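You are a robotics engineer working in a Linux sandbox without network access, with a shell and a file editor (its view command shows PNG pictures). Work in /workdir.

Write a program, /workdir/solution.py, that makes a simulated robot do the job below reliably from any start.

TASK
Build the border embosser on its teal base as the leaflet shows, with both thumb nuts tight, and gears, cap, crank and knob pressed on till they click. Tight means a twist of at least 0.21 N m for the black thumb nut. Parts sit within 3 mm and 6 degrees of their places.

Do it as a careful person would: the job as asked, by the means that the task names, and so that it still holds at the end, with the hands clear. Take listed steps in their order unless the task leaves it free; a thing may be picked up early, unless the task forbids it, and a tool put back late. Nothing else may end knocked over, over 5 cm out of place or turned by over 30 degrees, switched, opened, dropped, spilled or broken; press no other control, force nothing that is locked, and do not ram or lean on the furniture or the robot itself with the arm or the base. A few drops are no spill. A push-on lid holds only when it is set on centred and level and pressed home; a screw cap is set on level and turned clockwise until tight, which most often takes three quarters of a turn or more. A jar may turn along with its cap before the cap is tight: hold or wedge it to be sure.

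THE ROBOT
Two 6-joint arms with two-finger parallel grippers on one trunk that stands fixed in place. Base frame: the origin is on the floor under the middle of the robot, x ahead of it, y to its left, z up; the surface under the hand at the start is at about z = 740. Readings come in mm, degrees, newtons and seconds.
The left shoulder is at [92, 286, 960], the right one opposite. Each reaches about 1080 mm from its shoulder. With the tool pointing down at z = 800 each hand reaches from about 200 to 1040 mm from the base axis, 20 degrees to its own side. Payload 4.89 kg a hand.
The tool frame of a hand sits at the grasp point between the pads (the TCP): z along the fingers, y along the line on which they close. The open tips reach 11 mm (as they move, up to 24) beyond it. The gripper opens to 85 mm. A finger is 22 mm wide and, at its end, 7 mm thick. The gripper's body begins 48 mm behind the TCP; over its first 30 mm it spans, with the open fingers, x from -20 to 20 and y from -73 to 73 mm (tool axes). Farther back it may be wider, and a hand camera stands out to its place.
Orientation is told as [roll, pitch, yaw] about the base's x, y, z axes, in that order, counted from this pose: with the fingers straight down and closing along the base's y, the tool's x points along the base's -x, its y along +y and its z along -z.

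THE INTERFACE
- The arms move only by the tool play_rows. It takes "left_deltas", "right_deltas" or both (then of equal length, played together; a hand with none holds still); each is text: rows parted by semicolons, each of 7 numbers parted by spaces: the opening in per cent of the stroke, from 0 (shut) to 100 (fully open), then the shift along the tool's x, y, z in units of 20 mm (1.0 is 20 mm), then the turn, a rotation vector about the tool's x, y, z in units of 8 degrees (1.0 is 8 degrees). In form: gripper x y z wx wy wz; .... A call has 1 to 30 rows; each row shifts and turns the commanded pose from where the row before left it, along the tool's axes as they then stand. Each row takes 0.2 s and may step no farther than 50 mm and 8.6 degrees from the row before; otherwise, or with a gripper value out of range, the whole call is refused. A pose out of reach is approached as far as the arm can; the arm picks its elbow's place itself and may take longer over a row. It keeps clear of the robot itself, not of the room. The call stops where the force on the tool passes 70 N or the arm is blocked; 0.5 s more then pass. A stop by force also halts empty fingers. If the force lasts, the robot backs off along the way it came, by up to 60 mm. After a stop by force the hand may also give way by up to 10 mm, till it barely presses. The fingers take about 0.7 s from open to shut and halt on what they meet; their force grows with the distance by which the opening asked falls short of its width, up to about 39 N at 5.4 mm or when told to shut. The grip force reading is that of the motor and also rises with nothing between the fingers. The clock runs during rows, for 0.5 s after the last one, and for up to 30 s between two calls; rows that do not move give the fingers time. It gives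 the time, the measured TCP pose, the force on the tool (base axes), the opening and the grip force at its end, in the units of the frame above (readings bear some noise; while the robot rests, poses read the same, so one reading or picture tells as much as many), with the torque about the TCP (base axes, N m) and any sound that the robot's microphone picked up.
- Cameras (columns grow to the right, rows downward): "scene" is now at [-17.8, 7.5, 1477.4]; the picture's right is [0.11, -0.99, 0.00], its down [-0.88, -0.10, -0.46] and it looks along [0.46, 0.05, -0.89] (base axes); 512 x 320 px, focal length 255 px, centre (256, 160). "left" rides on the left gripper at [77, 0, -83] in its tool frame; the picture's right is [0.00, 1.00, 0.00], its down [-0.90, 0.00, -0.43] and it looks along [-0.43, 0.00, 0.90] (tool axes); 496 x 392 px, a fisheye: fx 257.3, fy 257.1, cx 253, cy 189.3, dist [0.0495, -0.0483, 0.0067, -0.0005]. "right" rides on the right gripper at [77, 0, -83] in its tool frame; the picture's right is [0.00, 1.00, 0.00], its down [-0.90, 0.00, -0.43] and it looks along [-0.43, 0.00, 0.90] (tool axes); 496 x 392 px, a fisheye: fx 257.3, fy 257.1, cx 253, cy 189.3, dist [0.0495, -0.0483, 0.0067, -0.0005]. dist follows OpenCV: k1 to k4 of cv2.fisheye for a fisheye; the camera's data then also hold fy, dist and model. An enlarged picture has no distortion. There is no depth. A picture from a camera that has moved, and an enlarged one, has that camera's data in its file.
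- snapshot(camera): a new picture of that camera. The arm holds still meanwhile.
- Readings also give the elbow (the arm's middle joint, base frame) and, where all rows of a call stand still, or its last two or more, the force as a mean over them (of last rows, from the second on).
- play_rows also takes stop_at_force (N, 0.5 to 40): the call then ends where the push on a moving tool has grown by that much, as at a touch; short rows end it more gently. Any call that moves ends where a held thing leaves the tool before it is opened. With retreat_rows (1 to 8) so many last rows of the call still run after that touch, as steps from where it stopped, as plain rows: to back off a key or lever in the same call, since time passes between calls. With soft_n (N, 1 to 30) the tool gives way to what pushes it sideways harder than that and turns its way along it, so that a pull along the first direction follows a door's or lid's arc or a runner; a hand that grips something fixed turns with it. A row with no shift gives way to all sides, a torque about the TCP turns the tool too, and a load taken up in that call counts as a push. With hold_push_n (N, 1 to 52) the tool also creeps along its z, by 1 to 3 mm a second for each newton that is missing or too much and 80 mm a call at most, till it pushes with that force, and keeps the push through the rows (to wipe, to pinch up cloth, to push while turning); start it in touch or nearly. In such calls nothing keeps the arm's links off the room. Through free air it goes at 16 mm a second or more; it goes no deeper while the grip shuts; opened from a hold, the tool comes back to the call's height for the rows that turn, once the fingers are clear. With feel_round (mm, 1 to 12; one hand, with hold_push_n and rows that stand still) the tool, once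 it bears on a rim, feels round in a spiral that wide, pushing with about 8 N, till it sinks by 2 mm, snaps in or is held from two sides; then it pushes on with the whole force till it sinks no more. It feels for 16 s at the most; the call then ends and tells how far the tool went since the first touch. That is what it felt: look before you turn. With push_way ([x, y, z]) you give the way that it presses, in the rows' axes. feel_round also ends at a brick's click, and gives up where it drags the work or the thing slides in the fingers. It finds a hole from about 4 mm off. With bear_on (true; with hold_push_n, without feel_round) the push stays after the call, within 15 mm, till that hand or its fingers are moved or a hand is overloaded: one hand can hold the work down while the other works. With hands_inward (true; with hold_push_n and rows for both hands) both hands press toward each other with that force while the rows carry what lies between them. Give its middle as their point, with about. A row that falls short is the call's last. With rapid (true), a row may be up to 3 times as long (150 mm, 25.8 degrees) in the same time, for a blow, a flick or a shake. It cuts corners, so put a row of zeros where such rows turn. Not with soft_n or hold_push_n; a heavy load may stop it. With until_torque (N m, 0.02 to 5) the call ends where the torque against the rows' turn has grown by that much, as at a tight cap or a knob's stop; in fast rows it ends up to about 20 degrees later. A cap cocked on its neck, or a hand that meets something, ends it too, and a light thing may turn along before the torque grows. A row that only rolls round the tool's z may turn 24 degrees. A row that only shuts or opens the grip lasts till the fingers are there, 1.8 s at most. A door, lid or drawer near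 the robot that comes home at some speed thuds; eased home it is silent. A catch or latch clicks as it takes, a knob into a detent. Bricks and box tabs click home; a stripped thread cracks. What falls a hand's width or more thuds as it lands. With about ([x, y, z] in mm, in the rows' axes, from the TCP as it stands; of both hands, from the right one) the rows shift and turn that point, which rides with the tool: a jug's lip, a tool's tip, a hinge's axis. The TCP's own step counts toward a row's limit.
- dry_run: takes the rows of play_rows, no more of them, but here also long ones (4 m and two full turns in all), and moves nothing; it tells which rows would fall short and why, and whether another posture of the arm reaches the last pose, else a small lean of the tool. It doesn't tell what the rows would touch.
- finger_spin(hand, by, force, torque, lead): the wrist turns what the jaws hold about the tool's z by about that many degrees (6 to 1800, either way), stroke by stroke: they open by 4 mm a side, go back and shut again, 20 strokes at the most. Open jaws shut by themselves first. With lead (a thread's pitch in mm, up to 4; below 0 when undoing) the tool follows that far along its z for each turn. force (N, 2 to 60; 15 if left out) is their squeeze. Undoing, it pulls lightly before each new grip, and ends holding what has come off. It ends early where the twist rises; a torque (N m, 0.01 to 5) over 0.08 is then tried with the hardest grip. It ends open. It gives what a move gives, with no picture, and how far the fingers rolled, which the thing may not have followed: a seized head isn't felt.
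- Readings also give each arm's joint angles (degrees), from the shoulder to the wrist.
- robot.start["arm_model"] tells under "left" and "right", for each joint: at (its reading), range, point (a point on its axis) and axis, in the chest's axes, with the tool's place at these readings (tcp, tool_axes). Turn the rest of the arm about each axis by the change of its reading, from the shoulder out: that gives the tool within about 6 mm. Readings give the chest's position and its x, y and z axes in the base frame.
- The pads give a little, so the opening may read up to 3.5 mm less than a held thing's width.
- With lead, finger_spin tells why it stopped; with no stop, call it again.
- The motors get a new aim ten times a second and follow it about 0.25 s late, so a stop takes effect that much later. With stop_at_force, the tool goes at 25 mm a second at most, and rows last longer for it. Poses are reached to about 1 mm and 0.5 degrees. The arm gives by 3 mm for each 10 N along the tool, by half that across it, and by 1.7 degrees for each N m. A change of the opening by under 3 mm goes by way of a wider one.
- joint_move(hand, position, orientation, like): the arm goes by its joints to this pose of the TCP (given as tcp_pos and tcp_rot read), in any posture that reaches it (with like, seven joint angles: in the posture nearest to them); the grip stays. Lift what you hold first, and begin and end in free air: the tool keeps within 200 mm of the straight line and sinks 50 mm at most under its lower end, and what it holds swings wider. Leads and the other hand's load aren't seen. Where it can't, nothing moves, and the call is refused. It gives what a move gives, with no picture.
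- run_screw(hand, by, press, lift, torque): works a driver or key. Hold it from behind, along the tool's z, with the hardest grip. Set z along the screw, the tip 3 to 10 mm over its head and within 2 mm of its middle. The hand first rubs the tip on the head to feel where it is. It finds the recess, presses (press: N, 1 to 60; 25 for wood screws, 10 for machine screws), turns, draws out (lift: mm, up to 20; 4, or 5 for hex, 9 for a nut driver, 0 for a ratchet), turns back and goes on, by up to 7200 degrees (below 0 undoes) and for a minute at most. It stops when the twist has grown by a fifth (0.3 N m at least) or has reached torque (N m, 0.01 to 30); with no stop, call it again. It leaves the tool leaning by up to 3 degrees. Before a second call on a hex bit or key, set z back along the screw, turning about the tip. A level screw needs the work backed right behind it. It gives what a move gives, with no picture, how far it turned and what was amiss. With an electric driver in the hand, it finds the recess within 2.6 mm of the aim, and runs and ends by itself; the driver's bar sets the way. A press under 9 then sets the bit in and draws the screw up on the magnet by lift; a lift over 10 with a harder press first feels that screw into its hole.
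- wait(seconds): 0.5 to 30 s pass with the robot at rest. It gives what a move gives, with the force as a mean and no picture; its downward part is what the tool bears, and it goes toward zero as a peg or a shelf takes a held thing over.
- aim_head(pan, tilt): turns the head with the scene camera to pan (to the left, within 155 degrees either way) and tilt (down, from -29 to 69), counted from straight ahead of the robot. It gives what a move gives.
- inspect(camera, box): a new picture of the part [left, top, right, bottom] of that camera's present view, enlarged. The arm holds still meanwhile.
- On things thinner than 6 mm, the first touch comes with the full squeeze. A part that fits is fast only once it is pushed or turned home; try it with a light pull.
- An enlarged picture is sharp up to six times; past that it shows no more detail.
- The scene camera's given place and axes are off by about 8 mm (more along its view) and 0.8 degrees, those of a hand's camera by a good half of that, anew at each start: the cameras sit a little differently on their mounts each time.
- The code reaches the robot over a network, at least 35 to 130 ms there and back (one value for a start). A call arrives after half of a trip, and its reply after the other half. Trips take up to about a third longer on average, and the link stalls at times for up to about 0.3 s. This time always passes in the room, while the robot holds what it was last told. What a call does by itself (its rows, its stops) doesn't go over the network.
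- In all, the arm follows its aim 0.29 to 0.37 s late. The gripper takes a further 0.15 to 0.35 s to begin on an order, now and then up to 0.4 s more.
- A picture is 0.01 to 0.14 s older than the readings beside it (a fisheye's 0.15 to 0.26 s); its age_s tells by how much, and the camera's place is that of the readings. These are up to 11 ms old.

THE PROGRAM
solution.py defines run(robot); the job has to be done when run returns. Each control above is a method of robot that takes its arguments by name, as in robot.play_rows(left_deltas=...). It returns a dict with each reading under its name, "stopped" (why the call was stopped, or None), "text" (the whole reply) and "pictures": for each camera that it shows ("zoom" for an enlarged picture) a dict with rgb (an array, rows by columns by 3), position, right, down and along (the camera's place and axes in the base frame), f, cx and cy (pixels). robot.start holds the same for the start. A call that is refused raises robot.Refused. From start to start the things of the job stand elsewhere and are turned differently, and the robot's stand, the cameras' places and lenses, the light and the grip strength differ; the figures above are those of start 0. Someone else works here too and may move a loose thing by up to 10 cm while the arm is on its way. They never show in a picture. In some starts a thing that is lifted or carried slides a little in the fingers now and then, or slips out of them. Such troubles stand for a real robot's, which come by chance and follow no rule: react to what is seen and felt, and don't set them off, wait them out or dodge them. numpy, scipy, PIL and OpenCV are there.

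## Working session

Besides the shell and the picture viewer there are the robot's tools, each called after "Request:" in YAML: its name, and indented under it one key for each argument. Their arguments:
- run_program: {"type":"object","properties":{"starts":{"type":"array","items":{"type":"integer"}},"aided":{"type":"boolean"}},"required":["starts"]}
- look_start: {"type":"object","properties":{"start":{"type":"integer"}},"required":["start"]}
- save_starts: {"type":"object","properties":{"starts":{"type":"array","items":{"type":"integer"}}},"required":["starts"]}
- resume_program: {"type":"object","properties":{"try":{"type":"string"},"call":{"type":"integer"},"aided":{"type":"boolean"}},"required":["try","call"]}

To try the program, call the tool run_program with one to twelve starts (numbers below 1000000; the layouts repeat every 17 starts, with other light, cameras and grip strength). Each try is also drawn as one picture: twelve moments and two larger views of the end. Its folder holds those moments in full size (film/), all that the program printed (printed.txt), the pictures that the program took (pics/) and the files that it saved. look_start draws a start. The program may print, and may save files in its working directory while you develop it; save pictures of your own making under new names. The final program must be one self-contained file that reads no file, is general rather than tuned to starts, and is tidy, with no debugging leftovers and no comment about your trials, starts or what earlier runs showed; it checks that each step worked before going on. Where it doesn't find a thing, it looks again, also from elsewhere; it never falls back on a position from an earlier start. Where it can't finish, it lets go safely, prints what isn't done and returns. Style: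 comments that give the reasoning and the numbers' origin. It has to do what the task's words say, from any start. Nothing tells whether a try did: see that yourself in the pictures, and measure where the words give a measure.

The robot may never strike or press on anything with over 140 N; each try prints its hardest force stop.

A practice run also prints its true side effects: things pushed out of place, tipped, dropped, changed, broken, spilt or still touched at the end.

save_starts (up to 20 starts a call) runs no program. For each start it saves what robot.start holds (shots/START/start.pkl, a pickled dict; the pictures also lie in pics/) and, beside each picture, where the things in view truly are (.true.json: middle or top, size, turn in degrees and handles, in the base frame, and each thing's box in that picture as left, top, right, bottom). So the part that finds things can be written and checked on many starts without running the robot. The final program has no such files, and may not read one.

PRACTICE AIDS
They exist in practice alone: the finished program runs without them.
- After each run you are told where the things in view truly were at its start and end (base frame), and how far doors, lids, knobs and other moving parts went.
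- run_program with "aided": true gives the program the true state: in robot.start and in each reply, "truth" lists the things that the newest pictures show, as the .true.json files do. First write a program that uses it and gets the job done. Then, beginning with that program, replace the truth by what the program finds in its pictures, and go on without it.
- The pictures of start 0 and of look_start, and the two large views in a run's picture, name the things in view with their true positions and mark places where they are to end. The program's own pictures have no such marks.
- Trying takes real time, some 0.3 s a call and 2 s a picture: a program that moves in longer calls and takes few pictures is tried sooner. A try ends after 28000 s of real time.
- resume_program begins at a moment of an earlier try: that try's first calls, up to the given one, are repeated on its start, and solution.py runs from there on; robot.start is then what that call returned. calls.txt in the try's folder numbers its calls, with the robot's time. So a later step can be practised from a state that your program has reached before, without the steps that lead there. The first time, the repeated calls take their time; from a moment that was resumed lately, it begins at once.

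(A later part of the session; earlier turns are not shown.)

```bash
cd /workdir && cat src/00_head.py src/10_shapes.py src/15_kinds.py
```

```text
"""Builds the border embosser on its teal base, in the order of its leaflet.

All lengths are mm, all angles degrees. Unless told otherwise, places are in the kit's frame:
its origin lies on the table under the middle of the base's two round holes, x points along the
base's yellow arrow, z up. Each arm finds this frame with its own camera, so that the errors
of its readings and of its camera's mount drop out.
"""
import itertools
from functools import cached_property

import cv2
import numpy as np
from scipy import ndimage
from scipy.optimize import least_squares
from scipy.spatial.transform import Rotation

X, Y, Z = np.eye(3)


class Trouble(Exception):
    """A step did not work out."""


def unit(v):
    v = np.asarray(v, float)
    return v / np.maximum(np.linalg.norm(v, axis=-1, keepdims=True), 1e-9)


def turn(vector):
    """The rotation matrix of a rotation vector in degrees."""
    return cv2.Rodrigues(np.radians(np.asarray(vector, float)))[0]


def turn_vector(R):
    return np.degrees(Rotation.from_matrix(R).as_rotvec())


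def angle_between(a, b):
    return np.degrees(np.arccos(np.clip(np.sum(unit(a) * unit(b), -1), -1, 1)))


def wrap(angle, period=360):
    return (angle + period / 2) % period - period / 2


class Pose:
    """A rigid placement: p -> R p + t."""

    def __init__(self, R=None, t=(0, 0, 0)):
        self.R = np.eye(3) if R is None else np.asarray(R, float)
        self.t = np.asarray(t, float)

    def __matmul__(self, other):
        return Pose(self.R @ other.R, self.R @ other.t + self.t)

    def __call__(self, points):
        return np.asarray(points, float) @ self.R.T + self.t

    def local(self, points):
        return (np.asarray(points, float) - self.t) @ self.R

    def inverse(self):
        return Pose(self.R.T, -self.t @ self.R)

    def shifted(self, by):
        return Pose(self.R, self.t + by)

    def turned(self, vector, about):
        R = turn(vector)
        return Pose(R @ self.R, about + R @ (self.t - about))

    @property
    def axis(self):
        return self.R[:, 2]

    @property
    def tilt(self):
        return angle_between(self.axis, Z)

    @property
    def yaw(self):
        return np.degrees(np.arctan2(self.R[1, 0], self.R[0, 0]))


# ---------------------------------------------------------------------------------------------
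# Shapes. The dimensions are those of the kit, measured in close views from several sides.
# ---------------------------------------------------------------------------------------------

def line_samples(a, b, step):
    """Points and tangents along a line; the ends are left out, for corners are blurred."""
    a, b = np.asarray(a, float), np.asarray(b, float)
    n = max(2, round(np.linalg.norm(b - a) / step))
    return a + (b - a) * ((np.arange(n) + 0.5) / n)[:, None], np.tile(unit(b - a), (n, 1))


def ring_samples(x, y, z, r, step):
    n = max(10, round(2 * np.pi * r / step))
    a = np.arange(n) * 2 * np.pi / n
    return (np.stack([x + r * np.cos(a), y + r * np.sin(a), z + 0 * a], 1),
            np.stack([-np.sin(a), np.cos(a), 0 * a], 1))


def outline_samples(corners, step):
    return joined([line_samples(a, b, step) for a, b in zip(corners, corners[1:] + corners[:1])])


def rectangle(x0, x1, y0, y1, z):
    return [(x0, y0, z), (x1, y0, z), (x1, y1, z), (x0, y1, z)]


def joined(samples):
    return tuple(np.concatenate(part) for part in zip(*samples))


def cone(z0, z1, r0, r1=None, x=0.0, y=0.0, colour=None, outline=True):
    return dict(round=True, lo=(x, y, z0), hi=(x, y, z1), r0=r0, r1=r0 if r1 is None else r1,
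                colour=colour, outline=outline)


def box(x0, x1, y0, y1, z0, z1, colour=None, outline=True):
    return dict(round=False, lo=(x0, y0, z0), hi=(x1, y1, z1), r0=0, r1=0,
                colour=colour, outline=outline)


class Shape:
    """A union of boxes and of cones along z, with the edges that a camera can see on it."""

    def __init__(self, solids, rings=(), colour=None, step=1.6):
        self.solids, self.step = solids, step
        self.round = np.array([s["round"] for s in solids])
        lo, hi = (np.array([s[k] for s in solids], float) for k in ("lo", "hi"))
        self.mid, self.half = (lo + hi) / 2, (hi - lo) / 2
        self.r = np.array([(s["r0"] + s["r1"]) / 2 for s in solids])
        self.colours = [s["colour"] or colour for s in solids]
        edges, hull = [], []
        for ring in rings:
            z, r, x, y = (*ring, 0, 0)[:4]
            edges.append(ring_samples(x, y, z, r, step))
        for s in solids:
            (x0, y0, z0), (x1, y1, z1) = s["lo"], s["hi"]
            if s["round"]:
                hull += [ring_samples(x0, y0, z, r, r / 4)[0]
                         for z, r in ((z0, s["r0"]), (z1, s["r1"]))]
                continue
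            faces = [rectangle(x0, x1, y0, y1, z) for z in (z0, z1)]
            hull += faces
            if s["outline"]:
                edges += [outline_samples(face, step) for face in faces]
                edges += [line_samples(a, b, step) for a, b in zip(*faces)]
        self.fixed_edges = joined(edges) if edges else (np.zeros((0, 3)), np.zeros((0, 3)))
        self.hull = np.concatenate(hull)
        self.centre = (self.hull.min(0) + self.hull.max(0)) / 2
        self.reach = np.linalg.norm(self.hull - self.centre, axis=1).max()
        self.height = self.hull[:, 2].max()
        self.cell = 1 + self.reach / 14
        self.core = np.concatenate([self.mid + share * self.half * Z for share in (-0.6, 0, 0.6)])

    @cached_property
    def skin(self):
        """Points on the outside, close enough that no peg passes between them."""
        return np.concatenate([self.hull, self.fixed_edges[0][::3]] + [
            self.edges(self.centre + 300 * way)[0][::3] for way in (X, Y, X + Y, X - Y)])

    def distance(self, points):
        """How far each point lies outside the shape (negative inside)."""
        d = np.abs(points[:, None] - self.mid) - self.half
        radial = np.hypot(d[..., 0], d[..., 1]) - self.r
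        d[..., 0] = np.where(self.round, radial, d[..., 0])
        d[..., 1] = np.where(self.round, -1e3, d[..., 1])
        outside = np.sqrt((np.maximum(d, 0) ** 2).sum(2))
        return (outside + np.minimum(d.max(2), 0)).min(1)

    def hits(self, eye, points, shrink=0.0):
        """For each solid, where the ray from eye through each point enters it, as a share of
        the way to that point; infinite where it misses."""
        way = (points - eye)[:, None]
        way = np.where(np.abs(way) < 1e-9, 1e-9, way)
        start, half = eye - self.mid, self.half - shrink
        a, b = (-half - start) / way, (half - start) / way
        near, far = np.minimum(a, b), np.maximum(a, b)
        square = (way[..., :2] ** 2).sum(2)
        closest = -(way[..., :2] * start[:, :2]).sum(2) / square
        spread = closest ** 2 - ((start[:, :2] ** 2).sum(1) - (self.r - shrink) ** 2) / square
        root = np.sqrt(np.maximum(spread, 0))
        enter = np.maximum(np.where(self.round, closest - root, near[..., :2].max(2)), near[..., 2])
        leave = np.minimum(np.where(self.round, closest + root, far[..., :2].min(2)), far[..., 2])
        return np.where((enter < leave) & (leave > 0), enter, np.inf)

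    def hides(self, eye, points, shrink=0.4):
        return self.hits(eye, points, shrink).min(1) < 1

    def edges(self, eye):
        """The creases and the outlines of round sides that are seen from eye."""
        found = [self.fixed_edges]
        for s in self.solids:
            if not (s["round"] and s["outline"]):
                continue
            (x, y, z0), z1, r0, r1 = s["lo"], s["hi"][2], s["r0"], s["r1"]
            r_at_eye = r0 + (r1 - r0) * (eye[2] - z0) / (z1 - z0)
            cosine = r_at_eye / max(np.hypot(eye[0] - x, eye[1] - y), 1e-6)
            if abs(cosine) >= 1:
                continue
            for side in (1, -1):
                a = np.arctan2(eye[1] - y, eye[0] - x) + side * np.arccos(cosine)
                c, n = np.cos(a), np.sin(a)
                found.append(line_samples((x + r0 * c, y + r0 * n, z0),
                                          (x + r1 * c, y + r1 * n, z1), self.step))
        points, tangents = joined(found)
        seen = ~self.hides(eye, points)
        return points[seen], tangents[seen]


BOARD_TOP, BASE_TOP = 11.0, 27.0
BOARD = (-185.0, 75.0, -320.0, 320.0)
TABLE = (-244.0, 555.0, -650.0, 650.0)
BASE = (-60.0, 48.0, -90.0, 90.0)
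BRIDGE_START_X = -130.0
SHAFT_Y, POST_Y, SLOT_X = 16.0, 70.0, 33.0
POST_TOP = 101.0

# The flat marks on the base's top by which the cameras are calibrated.
BASE_MARKS = joined(
    [outline_samples(rectangle(*BASE, BASE_TOP), 9),
     outline_samples([(-57, -12.1, BASE_TOP), (-57, 12.1, BASE_TOP), (-42.8, 0, BASE_TOP)], 4)]
    + [ring_samples(0, side * SHAFT_Y, BASE_TOP, 6.2, 2) for side in (1, -1)]
    + [outline_samples(rectangle(x - 6.37, x + 6.37, -15.37, 15.37, BASE_TOP), 4)
       for x in (SLOT_X, -SLOT_X)])


class Body:
    """A shape at a place."""

    def __init__(self, shape, pose=None):
        self.shape, self.pose = shape, pose or Pose()

    @property
    def centre(self):
        return self.pose(self.shape.centre)

    def hides(self, eye, points, shrink=0.4):
        return self.shape.hides(self.pose.local(eye), self.pose.local(points), shrink)


def fixtures():
    """The table, the board with its pegs and holders, and the base with its posts."""
    on = BOARD_TOP
    bodies = [Body(Shape([box(*TABLE, -30, 0)], step=4)),
              Body(Shape([box(*BOARD, 0, on)], step=3)),
              Body(Shape([box(*BASE, on, BASE_TOP)], step=3))]
    small = [box(-151, -131, -271, -263.5, on, 31)]
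    for side in (1, -1):
        small += [cone(BASE_TOP, POST_TOP, 4, y=side * POST_Y),
                  cone(on, 27, 3.4, x=35.2, y=side * 135.4),
                  cone(on, 18.5, 3.4, x=-141.2, y=side * 135.4),
                  cone(on, 18, 3.4, x=-141.2, y=side * 208.7 - 5.7),
                  cone(on, 19, 3, x=-53, y=side * 271.5),
                  box(19.2, 51.2, side * 203.3 - 16, side * 203.3 + 16, on, 27),
                  box(24.6, 45.8, side * 271.5 - 20, side * 271.5 + 20, on, 19),
                  box(-155, -105, side * 43.8 - 5, side * 43.8 + 5, on, 19)]
    for s in small:
        rings = [(z, s["r0"], *s["lo"][:2]) for z in (s["lo"][2], s["hi"][2])] if s["round"] else []
        bodies.append(Body(Shape([s], rings)))
    return bodies


# The leaflet leans back by 31 degrees; its stand fills the room behind it.
LEAFLET = Body(Shape([box(0, 160, -215, 215, 0, 311)], step=4), Pose(turn(31 * Y), (121, 0, 0)))
FIXTURES = fixtures() + [LEAFLET]


class Kind:
    """A sort of part. Its origin is the middle of its underside as it sits in the embosser.

    rests: the tilts from upright (about y, or a rotation vector) in which it lies on a level.
    leans: further tilts that it may have against an edge or on another part.
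    grips: where the pads can hold it: closing axis (None if round), width, ranges across and in z.
    period: the turn about z after which it looks the same; 0 if it is round.
    """

    def __init__(self, name, count, shape, rests, leans, grips, period=0, reversible=False):
        self.name, self.count, self.shape, self.grips = name, count, shape, grips
        self.period, self.reversible = period, reversible
        self.rests, self.leans = ([turn(a if np.ndim(a) else a * Y) for a in tilts]
                                  for tilts in (rests, leans))
        self.colour = next((c for c in shape.colours if c != "steel"), "steel")

    @cached_property
    def orientations(self):
        """Each rest and lean at enough turns about the vertical that no edge is 3 mm off."""
        found = []
        for R in self.rests + self.leans:
            sweep = self.shape.reach * (1 if self.period else np.hypot(*R[:2, 2]))
            span = 180 if self.reversible or self.period == 180 and abs(R[2, 2]) > 0.99 else 360
            steps = max(1, round(np.radians(span) * min(sweep, 32) / 5.5))
            found += [turn(span * k / steps * Z) @ R for k in range(steps)]
        return found


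def roller(name, colour, length):
    shape = Shape([cone(0, 13, 3.87), cone(13, 58, 15.55, colour=colour), cone(58, length, 3.87)],
                  [(0.7, 3.8), (13.7, 15.3), (57.6, 15.3), (58, 3.87), (length - 1.1, 3.8)], "steel")
    return Kind(name, 1, shape, (0, 90), (78, 103), [(None, 7.7, (0, 0), (59, length - 1))])


def gear(colour):
    # The solid reaches to the teeth's tips; the rings follow their roots, the hub and the bore.
    shape = Shape([cone(1.5, 8.5, 17.6, outline=False), cone(0, 10, 14.2, outline=False),
                   cone(10, 16, 8.82)],
                  [(0, 14.2), (10, 14.2), (10, 8.9), (15.9, 8.85), (15.7, 4.2), (0, 5.3)], colour)
    return Kind(f"{colour} gear", 1, shape, (0, 180, 90, 147), (18, 36, 60, 165),
                [(None, 17.6, (0, 0), (10, 16)), (None, 34.6, (0, 0), (2, 8))])


BUSH = Kind("bush", 4, Shape(
    [cone(0, 9, 5.85), cone(9, 15, 10.42)],
    [(0, 4.3), (0.3, 5.6), (9, 5.85), (9.3, 10.4), (15.05, 10.2), (15.05, 5.43)], "bronze"),
    (0, 180, 63, 90), (20, 42, 120, 155),
    [(None, 20.8, (0, 0), (9, 15)), (None, 11.7, (0, 0), (1, 9))])
GUIDE = Kind("guide", 2, Shape(
    [box(-14.87, 14.87, -5.9, 5.9, 0, 16), box(-14.87, -1.23, -5.9, 5.9, 16, 48.6),
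     box(1.23, 14.87, -5.9, 5.9, 16, 48.6)], (), "white"),
    (0, 180, 90, 90 * X), (76 * X, 104 * X),
    [(Y, 11.9, (-14, 14), (1, 48)), (X, 29.8, (-5, 5), (1, 48))], 180)
BRASS_ROLLER = roller("brass roller", "brass", 111)
BLACK_ROLLER = roller("black roller", "black", 102)
SPACER = Kind("spacer", 2, Shape(
    [cone(0, 52, 8.85)], [(0, 8.72), (0, 5.41), (52, 8.72), (52, 5.41)], "steel"),
    (0, 90), (70, 110), [(None, 17.7, (0, 0), (1, 51))], reversible=True)
BRIDGE = Kind("bridge", 1, Shape(
    [box(-19, 19, -86, 86, 0, 10)],
    [(10, r, 0, side * y) for r, y in ((6.17, SHAFT_Y), (4.54, POST_Y)) for side in (1, -1)], "teal"),
    (0,), (), [(X, 38, (-12, 12), (0.5, 9.5))], 180)
NUT = Kind("thumb nut", 2, Shape(
    [cone(0, 6, 7.9), cone(6, 18.2, 14.2)],
    [(0, 7.8), (0, 5.3), (6, 7.9), (6.7, 14.1), (17.6, 14), (18.25, 4.25)], "black"),
    (0, 180, 90, 44), (20, 68, 120, 158), [(None, 28.3, (0, 0), (6.5, 17.8))])
ORANGE_GEAR, YELLOW_GEAR = gear("orange"), gear("yellow")
CAP = Kind("cap", 1, Shape(
    [cone(0, 10.8, 7.93), cone(10.8, 12, 7.9, 6.8, outline=False)],
    [(0, 7.87), (0, 4.6), (10.7, 7.95)], "black"),
    (0, 180, 90), (35, 65, 130), [(None, 15.8, (0, 0), (0.5, 11))])
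PIN_X = 52.0
CRANK = Kind("crank", 1, Shape(
    [cone(0, 25, 8.87), box(7, 58.5, -5.92, 5.92, 18.3, 25), cone(25, 41, 2.95, x=PIN_X)],
    [(0, 8.87), (0, 5.3), (25, 8.87), (25, 2.95, PIN_X, 0), (40.6, 2.7, PIN_X, 0)], "steel"),
    (20, turn_vector(turn(3 * Y) @ turn(90 * X)), turn_vector(turn(3 * Y) @ turn(-90 * X)), 162),
    (4, 33), [(None, 17.7, (0, 0), (1, 24)), (Y, 11.9, (12, 56), (18.5, 24.5))], 360)
KNOB = Kind("knob", 1, Shape(
    [cone(0, 17.3, 8.1), cone(17.3, 26.4, 8.1, 10.6), cone(26.4, 31.5, 10.6, 10.3),
     cone(31.5, 34.3, 10.3, 7.3)], [(0, 8.1), (0, 4), (33.1, 9.6)], "red"),
    (0, 180, 85), (25, 60, 110), [(None, 21.1, (0, 0), (24, 32)), (None, 16.2, (0, 0), (1, 17))])
KINDS = [BUSH, GUIDE, BRASS_ROLLER, BLACK_ROLLER, SPACER, BRIDGE, NUT, ORANGE_GEAR, YELLOW_GEAR,
         CAP, CRANK, KNOB]
```

```bash
cd /workdir && cat src/20_view.py src/30_fit.py
```

```text
# ---------------------------------------------------------------------------------------------
# Pictures
# ---------------------------------------------------------------------------------------------

def given_axes(picture):
    u, _, vt = np.linalg.svd(np.array([picture[k] for k in ("right", "down", "along")], float).T)
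    return u @ vt


# The ranges of log(red / green), log(green / blue) and log(brightness) that each material shows
# in light and shade, once the wooden board is scaled to WOOD. Steel mirrors what is round it.
WOOD = np.array([196, 167, 125])
COLOURS = {"bronze": ((0.3, 0.33, 3.0), (0.6, 0.75, 5.2)),
           "orange": ((0.42, 0.45, 3.3), (0.7, 0.95, 5.2)),
           "yellow": ((0.08, 0.5, 3.3), (0.25, 1.4, 5.4)),
           "brass": ((0.12, 0.5, 3.8), (0.36, 1.2, 5.4)),
           "red": ((0.55, -0.05, 3.3), (1.4, 0.3, 5.2)),
           "black": ((-0.05, -0.05, 2.0), (0.1, 0.12, 4.45)),
           "white": ((0.0, 0.03, 4.6), (0.1, 0.18, 5.8)),
           "steel": ((-0.08, -0.03, 3.8), (0.2, 0.36, 5.8)),
           "teal": ((-0.7, 0.05, 3.5), (-0.25, 0.17, 5.3)),
           "wood": ((0.11, 0.2, 4.3), (0.2, 0.36, 5.5))}


def within(points, area, margin=0):
    x, y = points[..., 0], points[..., 1]
    return ((x > area[0] + margin) & (x < area[1] - margin)
            & (y > area[2] + margin) & (y < area[3] - margin))


def ground(points):
    """The height of the table, the board or the base under each point."""
    return np.where(within(points, BASE), BASE_TOP, np.where(within(points, BOARD), BOARD_TOP, 0))


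class View:
    """A picture without distortion, with its camera's pose."""

    def __init__(self, picture, pose, gain=1.0, blockers=()):
        self.rgb = np.ascontiguousarray(picture["rgb"])
        self.pose, self.f, self.gain = pose, picture["f"], gain
        self.centre = np.array([picture["cx"], picture["cy"]], float)
        self.size = np.array(self.rgb.shape[1::-1])
        self.blockers = list(blockers)
        self.tone = cv2.GaussianBlur((self.rgb * gain).astype(np.float32), (0, 0), 0.7)
        self.evidence = {}

    @property
    def eye(self):
        return self.pose.t

    def project(self, points):
        q = self.pose.local(points)
        return q[..., :2] / np.maximum(q[..., 2:], 1e-3) * self.f + self.centre

    def rays(self, pixels):
        flat = (np.asarray(pixels, float) - self.centre) / self.f
        return np.concatenate([flat, np.ones_like(flat[..., :1])], -1) @ self.pose.R.T

    def on_level(self, pixels, z):
        rays = self.rays(pixels)
        return self.eye + rays * (z - self.eye[2]) / np.minimum(rays[..., 2:], -1e-6)

    def inside(self, pixels, margin=2):
        return ((pixels >= margin) & (pixels <= self.size - 1 - margin)).all(-1)

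    def pixel_size(self, point):
        return self.pose.local(point)[2] / self.f

    def sample(self, image, pixels):
        pixels = pixels.astype(np.float32)
        return cv2.remap(image, pixels[..., 0], pixels[..., 1], cv2.INTER_LINEAR)

    def grid(self, step=1):
        return np.stack(np.meshgrid(*(np.arange(0, n, step) for n in self.size)), -1)

    @cached_property
    def hues(self):
        """Each second pixel's colour, in the terms of COLOURS."""
        r, g, b = np.moveaxis(np.log(self.tone[::2, ::2] + 10), -1, 0)
        return np.stack([r - g, g - b, (r + g + b) / 3], -1)

    def fits(self, lo, hi, softness=(0.04, 0.05, 0.12)):
        """How well each second pixel fits a range of colours, from 0 to 1."""
        return np.exp(-0.5 * (((self.hues - np.clip(self.hues, lo, hi)) / softness) ** 2).sum(-1))

    @cached_property
    def over_table(self):
        """Which of every second pixel show the table or what is on it, not the leaflet."""
        spots = self.on_level(self.grid(2), 0)
        return within(spots, TABLE, 2) & ~LEAFLET.hides(
            self.eye, spots.reshape(-1, 3), -4).reshape(spots.shape[:2])

    @cached_property
    def bare(self):
        """How well each second pixel fits what would be seen there without the loose parts."""
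        on_base, on_board = (self.on_level(self.grid(2), z) for z in (BASE_TOP, BOARD_TOP))
        bare = [self.fits(*COLOURS["teal"]) * within(on_base, BASE, -12),
                self.fits(*COLOURS["wood"]) * within(on_board, BOARD, -8), ~self.over_table]
        table = self.over_table & ~within(on_board, BOARD, 1)
        if table.sum() > 300:
            # The table has whatever colour most of it shows here, or is darker in the shade.
            usual = np.median(self.hues[table], 0)
            bare.append(table * self.fits(usual - (0.015, 0.02, 1.2), usual + (0.015, 0.02, 0.2),
                                          (0.02, 0.02, 0.12)))
        return np.maximum.reduce(bare)

    @cached_property
    def board_rim(self):
        """The pixels of the board's edge and of the shadow beside it, which any long shape fits."""
        rim = np.zeros(self.size[::-1], np.uint8)
        for grow, z, value in ((7, 0, 1), (-1.2, BOARD_TOP, 0)):
            outline = outline_samples(rectangle(*(BOARD + grow * np.array([-1, 1, -1, 1])), z), 5)[0]
            outline = outline[self.pose.local(outline)[:, 2] > 20]
            if len(outline):
                cv2.fillPoly(rim, [np.rint(self.project(outline)).astype(np.int32)], value)
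        return rim > 0

    def speaks_for(self, colour):
        """Each second pixel's evidence, from -1 to 1, that a part of this material is there."""
        if colour not in self.evidence:
            fits = self.fits(*COLOURS[colour])
            self.evidence[colour] = (fits * (2 - self.bare) - 1.05).astype(np.float16)
        return self.evidence[colour]

    @cached_property
    def creases(self):
        """Where the picture has an edge, and the direction of its normal (0 to 180)."""
        slopes = np.stack([cv2.Sobel(self.tone, -1, *way) for way in ((1, 0), (0, 1))], -1)
        slopes *= 220 / (self.tone[..., None] + 30)
        strongest = (slopes ** 2).sum(-1).argmax(-1)[..., None, None]
        dx, dy = np.moveaxis(np.take_along_axis(slopes, strongest, 2)[:, :, 0], -1, 0)
        # On this scale grain, the wood's figure and soft shadows stay under 35.
        thin = cv2.Canny(dx.astype(np.int16), dy.astype(np.int16), 35, 65, L2gradient=True) > 0
        return thin, (np.degrees(np.arctan2(dy, dx)) % 180).astype(np.uint8)

    @cached_property
    def edge_distance(self):
        """For eight directions, how far the nearest edge that runs that way is (quarter px)."""
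        thin, angle = self.creases
        masks = [~(thin & (abs(wrap(angle - 22.5 * k, 180)) < 24)) for k in range(8)]
        return np.array([np.minimum(4 * cv2.distanceTransform(m.astype(np.uint8), cv2.DIST_L2, 3),
                                    255) for m in masks]).astype(np.uint8)

    def normals(self, points, tangents):
        along = unit(self.project(points + 0.01 * tangents) - self.project(points))
        return np.stack([along[:, 1], -along[:, 0]], 1)

    def find_edges(self, points, tangents, reach):
        """Looks across each expected edge, reach pixels to either side, for the real one.
        Gives where it is, its normal and its contrast (0 where there is none)."""
        pixels, normals = self.project(points), self.normals(points, tangents)
        steps = np.arange(-np.ceil(reach) - 1.5, np.ceil(reach) + 1.6, 0.5)
        tones = self.sample(self.tone, pixels[:, None] + normals[:, None] * steps[:, None])
        change, steps = tones[:, 2:] - tones[:, :-2], steps[1:-1]
        slope = np.linalg.norm(change, axis=2)
        before, here, after = slope[:, :-2], slope[:, 1:-1], slope[:, 2:]
        # Contrast counts in per cent of the tone, so that black parts have their due weight.
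        contrast = 100 * np.linalg.norm(change[:, 1:-1] / (tones[:, 2:-2] + 30), axis=2)
        peaks = np.where((here >= before) & (here > after), contrast, 0)
        best = (peaks / (peaks + 6) * np.exp(-0.5 * (steps[1:-1] / reach) ** 2)).argmax(1)
        a, b, c, contrast = (m[np.arange(len(best)), best] for m in (before, here, after, peaks))
        offset = steps[best + 1] + 0.25 * np.clip((a - c) / np.minimum(a - 2 * b + c, -1e-6), -1, 1)
        return (pixels + normals * offset[:, None], normals,
                contrast * self.inside(pixels, reach + 3))


def find_base(view, around, span, cell, yaws):
    """Where the teal base and the bridge in front of it lie on the wooden board: the best match
    of their plan with the picture laid flat. Gives the kit's pose and the match (0 to 1)."""
    steps = np.arange(-span, span + 1, cell)
    flat = around + steps[:, None, None] * X + steps[None, :, None] * Y
    rgb = view.sample(view.rgb, view.project(flat)).astype(np.float32) + 1
    # Green against red is +0.35 on the teal, -0.15 on wood, about 0 on the table and on paper.
    teal = np.clip(np.log(rgb[..., 1] / rgb[..., 0]), -0.15, 0.3)
    steps = np.arange(-165, 166, cell)
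    cells = steps[:, None, None] * X + steps[None, :, None] * Y
    best = (-1, None)
    for yaw in yaws:
        x, y, _ = np.moveaxis(cells @ turn(yaw * Z) + 45 * -X, -1, 0)
        plan = ((x > BASE[0]) & (x < BASE[1]) & (abs(y) < BASE[3])
                | (abs(x - BRIDGE_START_X) < 19) & (abs(y) < 86))
        near = (x > -165) & (x < 68) & (abs(y) < 115)
        pattern = np.where(near, plan - plan[near].mean(), 0).astype(np.float32)
        match = cv2.filter2D(teal, -1, pattern, borderType=cv2.BORDER_CONSTANT)
        match /= 0.45 * pattern[plan].sum()
        at = np.unravel_index(match.argmax(), match.shape)
        if match[at] > best[0]:
            R = turn(yaw * Z)
            best = (match[at], Pose(R, flat[at] + R @ (45 * X) - BASE_TOP * Z))
    return best[1], best[0]


# ---------------------------------------------------------------------------------------------
# Finding parts: shapes are laid over the pictures, and moved till edges and colours agree
# ---------------------------------------------------------------------------------------------

class Part(Body):
    def __init__(self, kind, pose):
        super().__init__(kind.shape, pose)
        self.kind = kind
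        self.score = self.sharp = self.coloured = 0.0

    @property
    def lowest(self):
        return self.pose(self.shape.hull)[:, 2].min()

    def overlaps(self, other, depth=3):
        if np.linalg.norm(self.centre - other.centre) > self.shape.reach + other.shape.reach:
            return False
        return any(a.shape.distance(a.pose.local(b.pose(b.shape.core))).min() < 1 - depth / 2
                   for a, b in ((self, other), (other, self)))


def in_the_way(view, body, others):
    """Those of the others, and of the fingers, that could hide some of the body."""
    way = body.centre - view.eye
    near = []
    for other in others:
        share = np.clip((other.centre - view.eye) @ way / (way @ way), 0, 1)
        off = np.linalg.norm(view.eye + share * way - other.centre)
        if other is not body and off < other.shape.reach + body.shape.reach:
            near.append(other)
    return near + view.blockers


def unhidden(view, points, blockers, shrink=0.4):
    seen = view.inside(view.project(points))
    for blocker in blockers:
        seen &= ~blocker.hides(view.eye, points, shrink)
    return seen


def seen_edges(view, body, blockers=None):
    points, tangents = body.shape.edges(body.pose.local(view.eye))
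    points, tangents = body.pose(points), tangents @ body.pose.R.T
    if blockers is None:
        return points, tangents
    seen = unhidden(view, points, blockers)
    return points[seen], tangents[seen]


def seen_faces(view, body, blockers=None):
    """Points spread evenly over the body's picture, their materials, and the area of each."""
    cell = body.shape.cell
    corners = view.project(body.pose(body.shape.hull))
    step = cell / view.pixel_size(body.centre)
    lo, hi = np.maximum(corners.min(0), -view.size), np.minimum(corners.max(0), 2 * view.size)
    pixels = np.stack(np.meshgrid(*map(np.arange, lo + step / 2, hi, (step, step))), -1)
    rays = view.rays(pixels.reshape(-1, 2))
    depths = body.shape.hits(body.pose.local(view.eye), body.pose.local(view.eye + rays), 0.6)
    hit = np.isfinite(depths.min(1))
    points = view.eye + rays[hit] * depths[hit].min(1, keepdims=True)
    colours = np.array(body.shape.colours)[depths[hit].argmin(1)]
    if blockers is not None:
        seen = unhidden(view, points, blockers)
        points, colours = points[seen], colours[seen]
    return points, colours, cell ** 2


# A millimetre of edge that is found counts as much as this many square millimetres of colour.
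AREA_PER_EDGE = 6.0
# An edge of the shape that is not in the picture counts against it by this share.
MISSING_EDGE = 0.35


def edge_lengths(view, body, points, tangents):
    return body.shape.step * np.linalg.norm(np.cross(tangents, unit(points - view.eye)), axis=1)


def agreement(view, body, shifts, tolerance, blockers=None):
    """How well the body agrees with the picture when moved across it by each shift (px)."""
    def looked_up(image, pixels, scale, layers=0):
        at = np.rint((pixels + shifts[:, None]) / scale).astype(np.int32)
        height, width = image.shape[-2:]
        x, y = at[..., 0], at[..., 1]
        inside = (x >= 0) & (x < width) & (y >= 0) & (y < height)
        return image.take(((layers * height + y) * width + x) * inside), inside

    points, tangents = seen_edges(view, body, blockers)
    normals = view.normals(points, tangents)
    layers = np.rint(np.degrees(np.arctan2(normals[:, 1], normals[:, 0])) / 22.5).astype(int) % 8
    far, inside = looked_up(view.edge_distance, view.project(points), 1, layers)
    width = 4 * max(tolerance / view.pixel_size(body.centre), 1.5)
    support = (np.exp(-0.5 * (np.arange(256) / width) ** 2) - MISSING_EDGE).astype(np.float32)
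    total = (support.take(far) * inside) @ edge_lengths(view, body, points, tangents)
    points, colours, area = seen_faces(view, body, blockers)
    for colour in set(colours):
        evidence, inside = looked_up(view.speaks_for(colour), view.project(points[colours == colour]), 2)
        total += (evidence * inside).sum(1, dtype=float) * area / AREA_PER_EDGE
    return total


def judge(part, views, others):
    """Sets the part's score, the share of its edges that are found, and that of its colour."""
    scores, found, length, fitting, faces = [], 0, 1e-6, 0, 1e-6
    for view in views:
        blockers = in_the_way(view, part, others)
        points, tangents = seen_edges(view, part, blockers)
        if len(points) < 8:
            continue
        size = view.pixel_size(part.centre)
        edges, normals, contrast = view.find_edges(points, tangents, max(1.5, 0.8 / size))
        miss = ((edges - view.project(points)) * normals).sum(1) / max(1.0, 0.45 / size)
        support = np.exp(-0.5 * miss ** 2) * np.clip((contrast - 1.5) / 5, 0, 1)
        lengths = edge_lengths(view, part, points, tangents)
        x, y = np.rint(view.project(points)).astype(int).T
        lengths[view.board_rim[y, x] & (abs(tangents[:, :2]).max(1) > 0.96)] *= 0.15
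        score = (support - MISSING_EDGE) @ lengths
        found, length = found + support @ lengths, length + lengths.sum()
        points, colours, area = seen_faces(view, part, blockers)
        for colour in set(colours):
            x, y = (view.project(points[colours == colour]) / 2).astype(int).T
            evidence = view.speaks_for(colour)[y, x].astype(float)
            score += evidence.sum() * area / AREA_PER_EDGE
            fitting, faces = fitting + (evidence > -0.5).sum(), faces + len(x)
        scores.append(score)
    part.score = sum(scores) / max(len(scores), 1)
    part.sharp, part.coloured = found / length, fitting / faces
    return part


def pose_step(sightings, about, stiffness, pull=np.zeros(6)):
    """The small motion that brings model edges onto the edges found; the stiffness holds each
    of its shifts and turns near pull."""
    rows, misses, scales = [], [], []
    for view, reach, points, found, normals, contrast in sightings:
        use = contrast > 3
        points, found, normals = points[use], found[use], normals[use]
        q = view.pose.local(points)
        slope = np.column_stack([normals, -(normals * q[:, :2]).sum(1) / q[:, 2]])
        slope = (slope * view.f / q[:, 2:]) @ view.pose.R.T
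        rows.append(np.hstack([slope, np.radians(np.cross(points - about, slope))]))
        misses.append(((found - view.project(points)) * normals).sum(1))
        scales.append(max(0.5, reach / 3) * np.sqrt(1 + 8 / contrast[use]))
    rows, misses, scales = map(np.concatenate, (rows, misses, scales))
    step = np.zeros(6)
    for leniency in (4, 2, 2, 2):
        # Neighbouring points err alike, hence the small weight; far-off ones count less still.
        weights = 0.25 / scales ** 2 / (1 + ((misses - rows @ step) / (leniency * scales)) ** 2) ** 2
        step = np.linalg.solve(rows.T * weights @ rows + stiffness,
                               rows.T @ (weights * misses) + stiffness @ pull)
    return Pose().turned(step[3:], about).shifted(step[:3])


def springs(shifts, turns, R=np.eye(3)):
    """The stiffness that goes with these spreads along and about the axes R."""
    frame = np.kron(np.eye(2), R)
    return frame @ np.diag(1 / np.r_[shifts, turns] ** 2.0) @ frame.T


RESTING = springs((5, 5, 0.1), (0.3, 0.3, 15))
FREE = springs((5, 5, 4), (12, 12, 15))


def fit(part, views, others, stiffness, reaches=(2.5, 1.8, 1.2, 0.8, 0.6), prior=None):
    """The part moved till its edges lie on those of the pictures, held near the prior pose."""
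    part, prior = Part(part.kind, part.pose), prior or part.pose
    blockers = [in_the_way(view, part, others) for view in views]
    for reach in reaches:
        sightings = []
        for view, near in zip(views, blockers):
            points, tangents = seen_edges(view, part, near)
            pixels = max(1.5, reach / view.pixel_size(part.centre))
            if len(points) >= 8:
                sightings.append((view, pixels, points, *view.find_edges(points, tangents, pixels)))
        if sightings:
            pull = np.r_[prior(part.shape.centre) - part.centre, turn_vector(prior.R @ part.pose.R.T)]
            part.pose = pose_step(sightings, part.centre, stiffness, pull) @ part.pose
    return judge(part, views, others)


def resting(kind, R, place, level):
    """The part turned by R, with its middle over place and its lowest point on the level."""
    t = place - R @ kind.shape.centre
    return Part(kind, Pose(R, (t[0], t[1], level - (kind.shape.hull @ R[2]).min())))


def levels_near(part):
    return sorted(set(ground(part.centre + 1.3 * (part.pose(part.shape.hull) - part.centre))))


def on_sight_line(view, pixel, kind, R, level):
    height = resting(kind, R, np.zeros(3), level).centre[2]
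    return resting(kind, R, view.on_level(pixel, height), level)


def misfit(part, others):
    """By how much the part would float or sink into what is round it."""
    gap = clearance(part.pose(part.shape.skin)[None], 0, others)[0]
    return max(abs(gap) - 1, 0)


def fit_loose(part, views, others):
    """Fits a part that lies about. The pictures tell a small part's tilt only to a few degrees,
    so a plain rest on the level is preferred wherever it fits nearly as well."""
    part = fit(part, views, others[1:], FREE)
    options = [part]
    for rest in part.kind.rests:
        R = part.pose.R
        if part.kind.period:
            down = min((rest[2], rest[2] * (-1, -1, 1))[:360 // part.kind.period],
                       key=lambda way: -way @ R[2])
        else:
            down = np.r_[unit(R[2, :2] + 1e-6) * np.hypot(*rest[2, :2]), rest[2, 2]]
        off = angle_between(down, R[2])
        if off < 14:
            R = turn(off * unit(np.cross(R @ down, Z))) @ R
            level = min(levels_near(part), key=lambda z: abs(z - part.lowest))
            options.append(fit(resting(part.kind, R, part.centre, level), views, others[1:],
                               RESTING, (1.2, 0.8, 0.6)))
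            options[-1].score += 0.07 * abs(options[-1].score)
    for option in options:
        option.score -= 6 * misfit(option, others)
    return max(options, key=lambda option: option.score)


def search(kind, view, pixels, views, others, keep=3):
    """The best ways in which a part of this kind can lie with its middle on one of the pixels."""
    middle = pixels.mean(0)
    level = ground(view.on_level(middle, BOARD_TOP))
    guesses = []
    for R in kind.orientations:
        totals = agreement(view, on_sight_line(view, middle, kind, R, level), pixels - middle, 1.3)
        guesses.append((totals.max(), pixels[totals.argmax()], R))
    # The best guesses, and the best with the part's axis plumb, which most often is right.
    guesses.sort(key=lambda guess: -guess[0])
    plumb = [guess for guess in guesses[keep:] if abs(guess[2][2, 2]) > 0.99]
    found = []
    for total, pixel, R in guesses[:keep] + plumb[:2]:
        if total > max(8, 0.6 * guesses[0][0]):
            for level in levels_near(on_sight_line(view, pixel, kind, R, level)):
                found.append(fit_loose(on_sight_line(view, pixel, kind, R, level), views, others))
    return sorted(found, key=lambda part: -part.score)


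def blobs(view, known):
    """The patches of the picture that neither the bare table nor the known bodies explain."""
    pixels = view.grid(2)
    far = (view.eye + 2000 * view.rays(pixels)).reshape(-1, 3)
    edges = cv2.dilate(view.creases[0].astype(np.uint8), np.ones((2, 2)))[::2, ::2]
    lines, covered = view.board_rim[::2, ::2].astype(np.uint8), np.zeros_like(edges)
    for body in FIXTURES[2:-1] + known:
        outline = cv2.convexHull((view.project(body.pose(body.shape.hull)) / 2).clip(-999, 999).astype(np.int32))
        cv2.fillConvexPoly(lines, outline, 1)
        cv2.polylines(lines, [outline], True, 1, 5)
        if isinstance(body, Part):
            cv2.fillConvexPoly(covered, outline, 1)
            cv2.polylines(covered, [outline], True, 1, 3)
    coloured = np.maximum.reduce([view.speaks_for(c) for c in ("bronze", "yellow", "red", "black", "white")])
    coloured = cv2.morphologyEx((coloured > 0.5).astype(np.uint8), cv2.MORPH_OPEN, np.ones((4, 4)))
    mask = (edges & ~lines | coloured & ~covered) & view.over_table
    mask[view.blockers[0].hides(view.eye, far, -2).reshape(mask.shape)] = 0
    size = 2 * view.pixel_size(view.on_level(view.centre, 0))
    disc = cv2.getStructuringElement(cv2.MORPH_ELLIPSE, (int(8 / size) | 1,) * 2)
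    solid = ndimage.binary_fill_holes(cv2.morphologyEx(mask, cv2.MORPH_CLOSE, disc))
    solid = cv2.morphologyEx(solid.astype(np.uint8), cv2.MORPH_OPEN, disc)
    labels, count = ndimage.label(cv2.dilate(solid, disc))
    # The smallest part, the cap, covers 190 square mm.
    return [labels == k for k in range(1, count + 1) if solid[labels == k].sum() * size ** 2 > 70]


def candidates(kinds, view, views, known):
    """All that the view's unexplained patches could be."""
    found = []
    for patch in blobs(view, known):
        pixels = view.grid(2)[patch]
        spot = view.on_level(pixels.mean(0), BOARD_TOP)
        seeing = [v for v in views if v.inside(v.project(spot), -20)]
        area = (2 * view.pixel_size(spot)) ** 2
        pixels = pixels[(pixels.sum(1) // 2) % 2 == 0]
        for kind in kinds:
            colour = kind.colour
            enough = (view.speaks_for(colour)[patch] > (-0.3 if colour == "steel" else 0.3)).sum()
            if enough * area > (250 if colour == "steel" else 60):
                found += search(kind, view, pixels, seeing, FIXTURES + known)[:2]
    return found


def choose(found, wanted):
    """The best candidates that leave each other room, as many of each kind as are wanted."""
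    chosen = []
    for part in sorted(found, key=lambda part: -part.score):
        if (part.sharp > 0.35 and part.coloured > 0.6
                and sum(p.kind is part.kind for p in chosen) < wanted.count(part.kind)
                and not any(part.overlaps(p) for p in chosen)):
            chosen.append(part)
    return chosen


def find_parts(wanted, leading, views, known):
    """Looks for the wanted kinds in the leading views, and checks them against all views.
    Steel and white are much like the table, so they are looked for where nothing else was."""
    chosen = []
    for pale in (False, True):
        kinds = [k for k in KINDS if k in wanted and (k.colour in ("steel", "white")) == pale]
        found = [p for view in leading for p in candidates(kinds, view, views, known + chosen)]
        chosen += choose([p for p in found if not any(p.overlaps(q) for q in known + chosen)], wanted)
    return chosen
```

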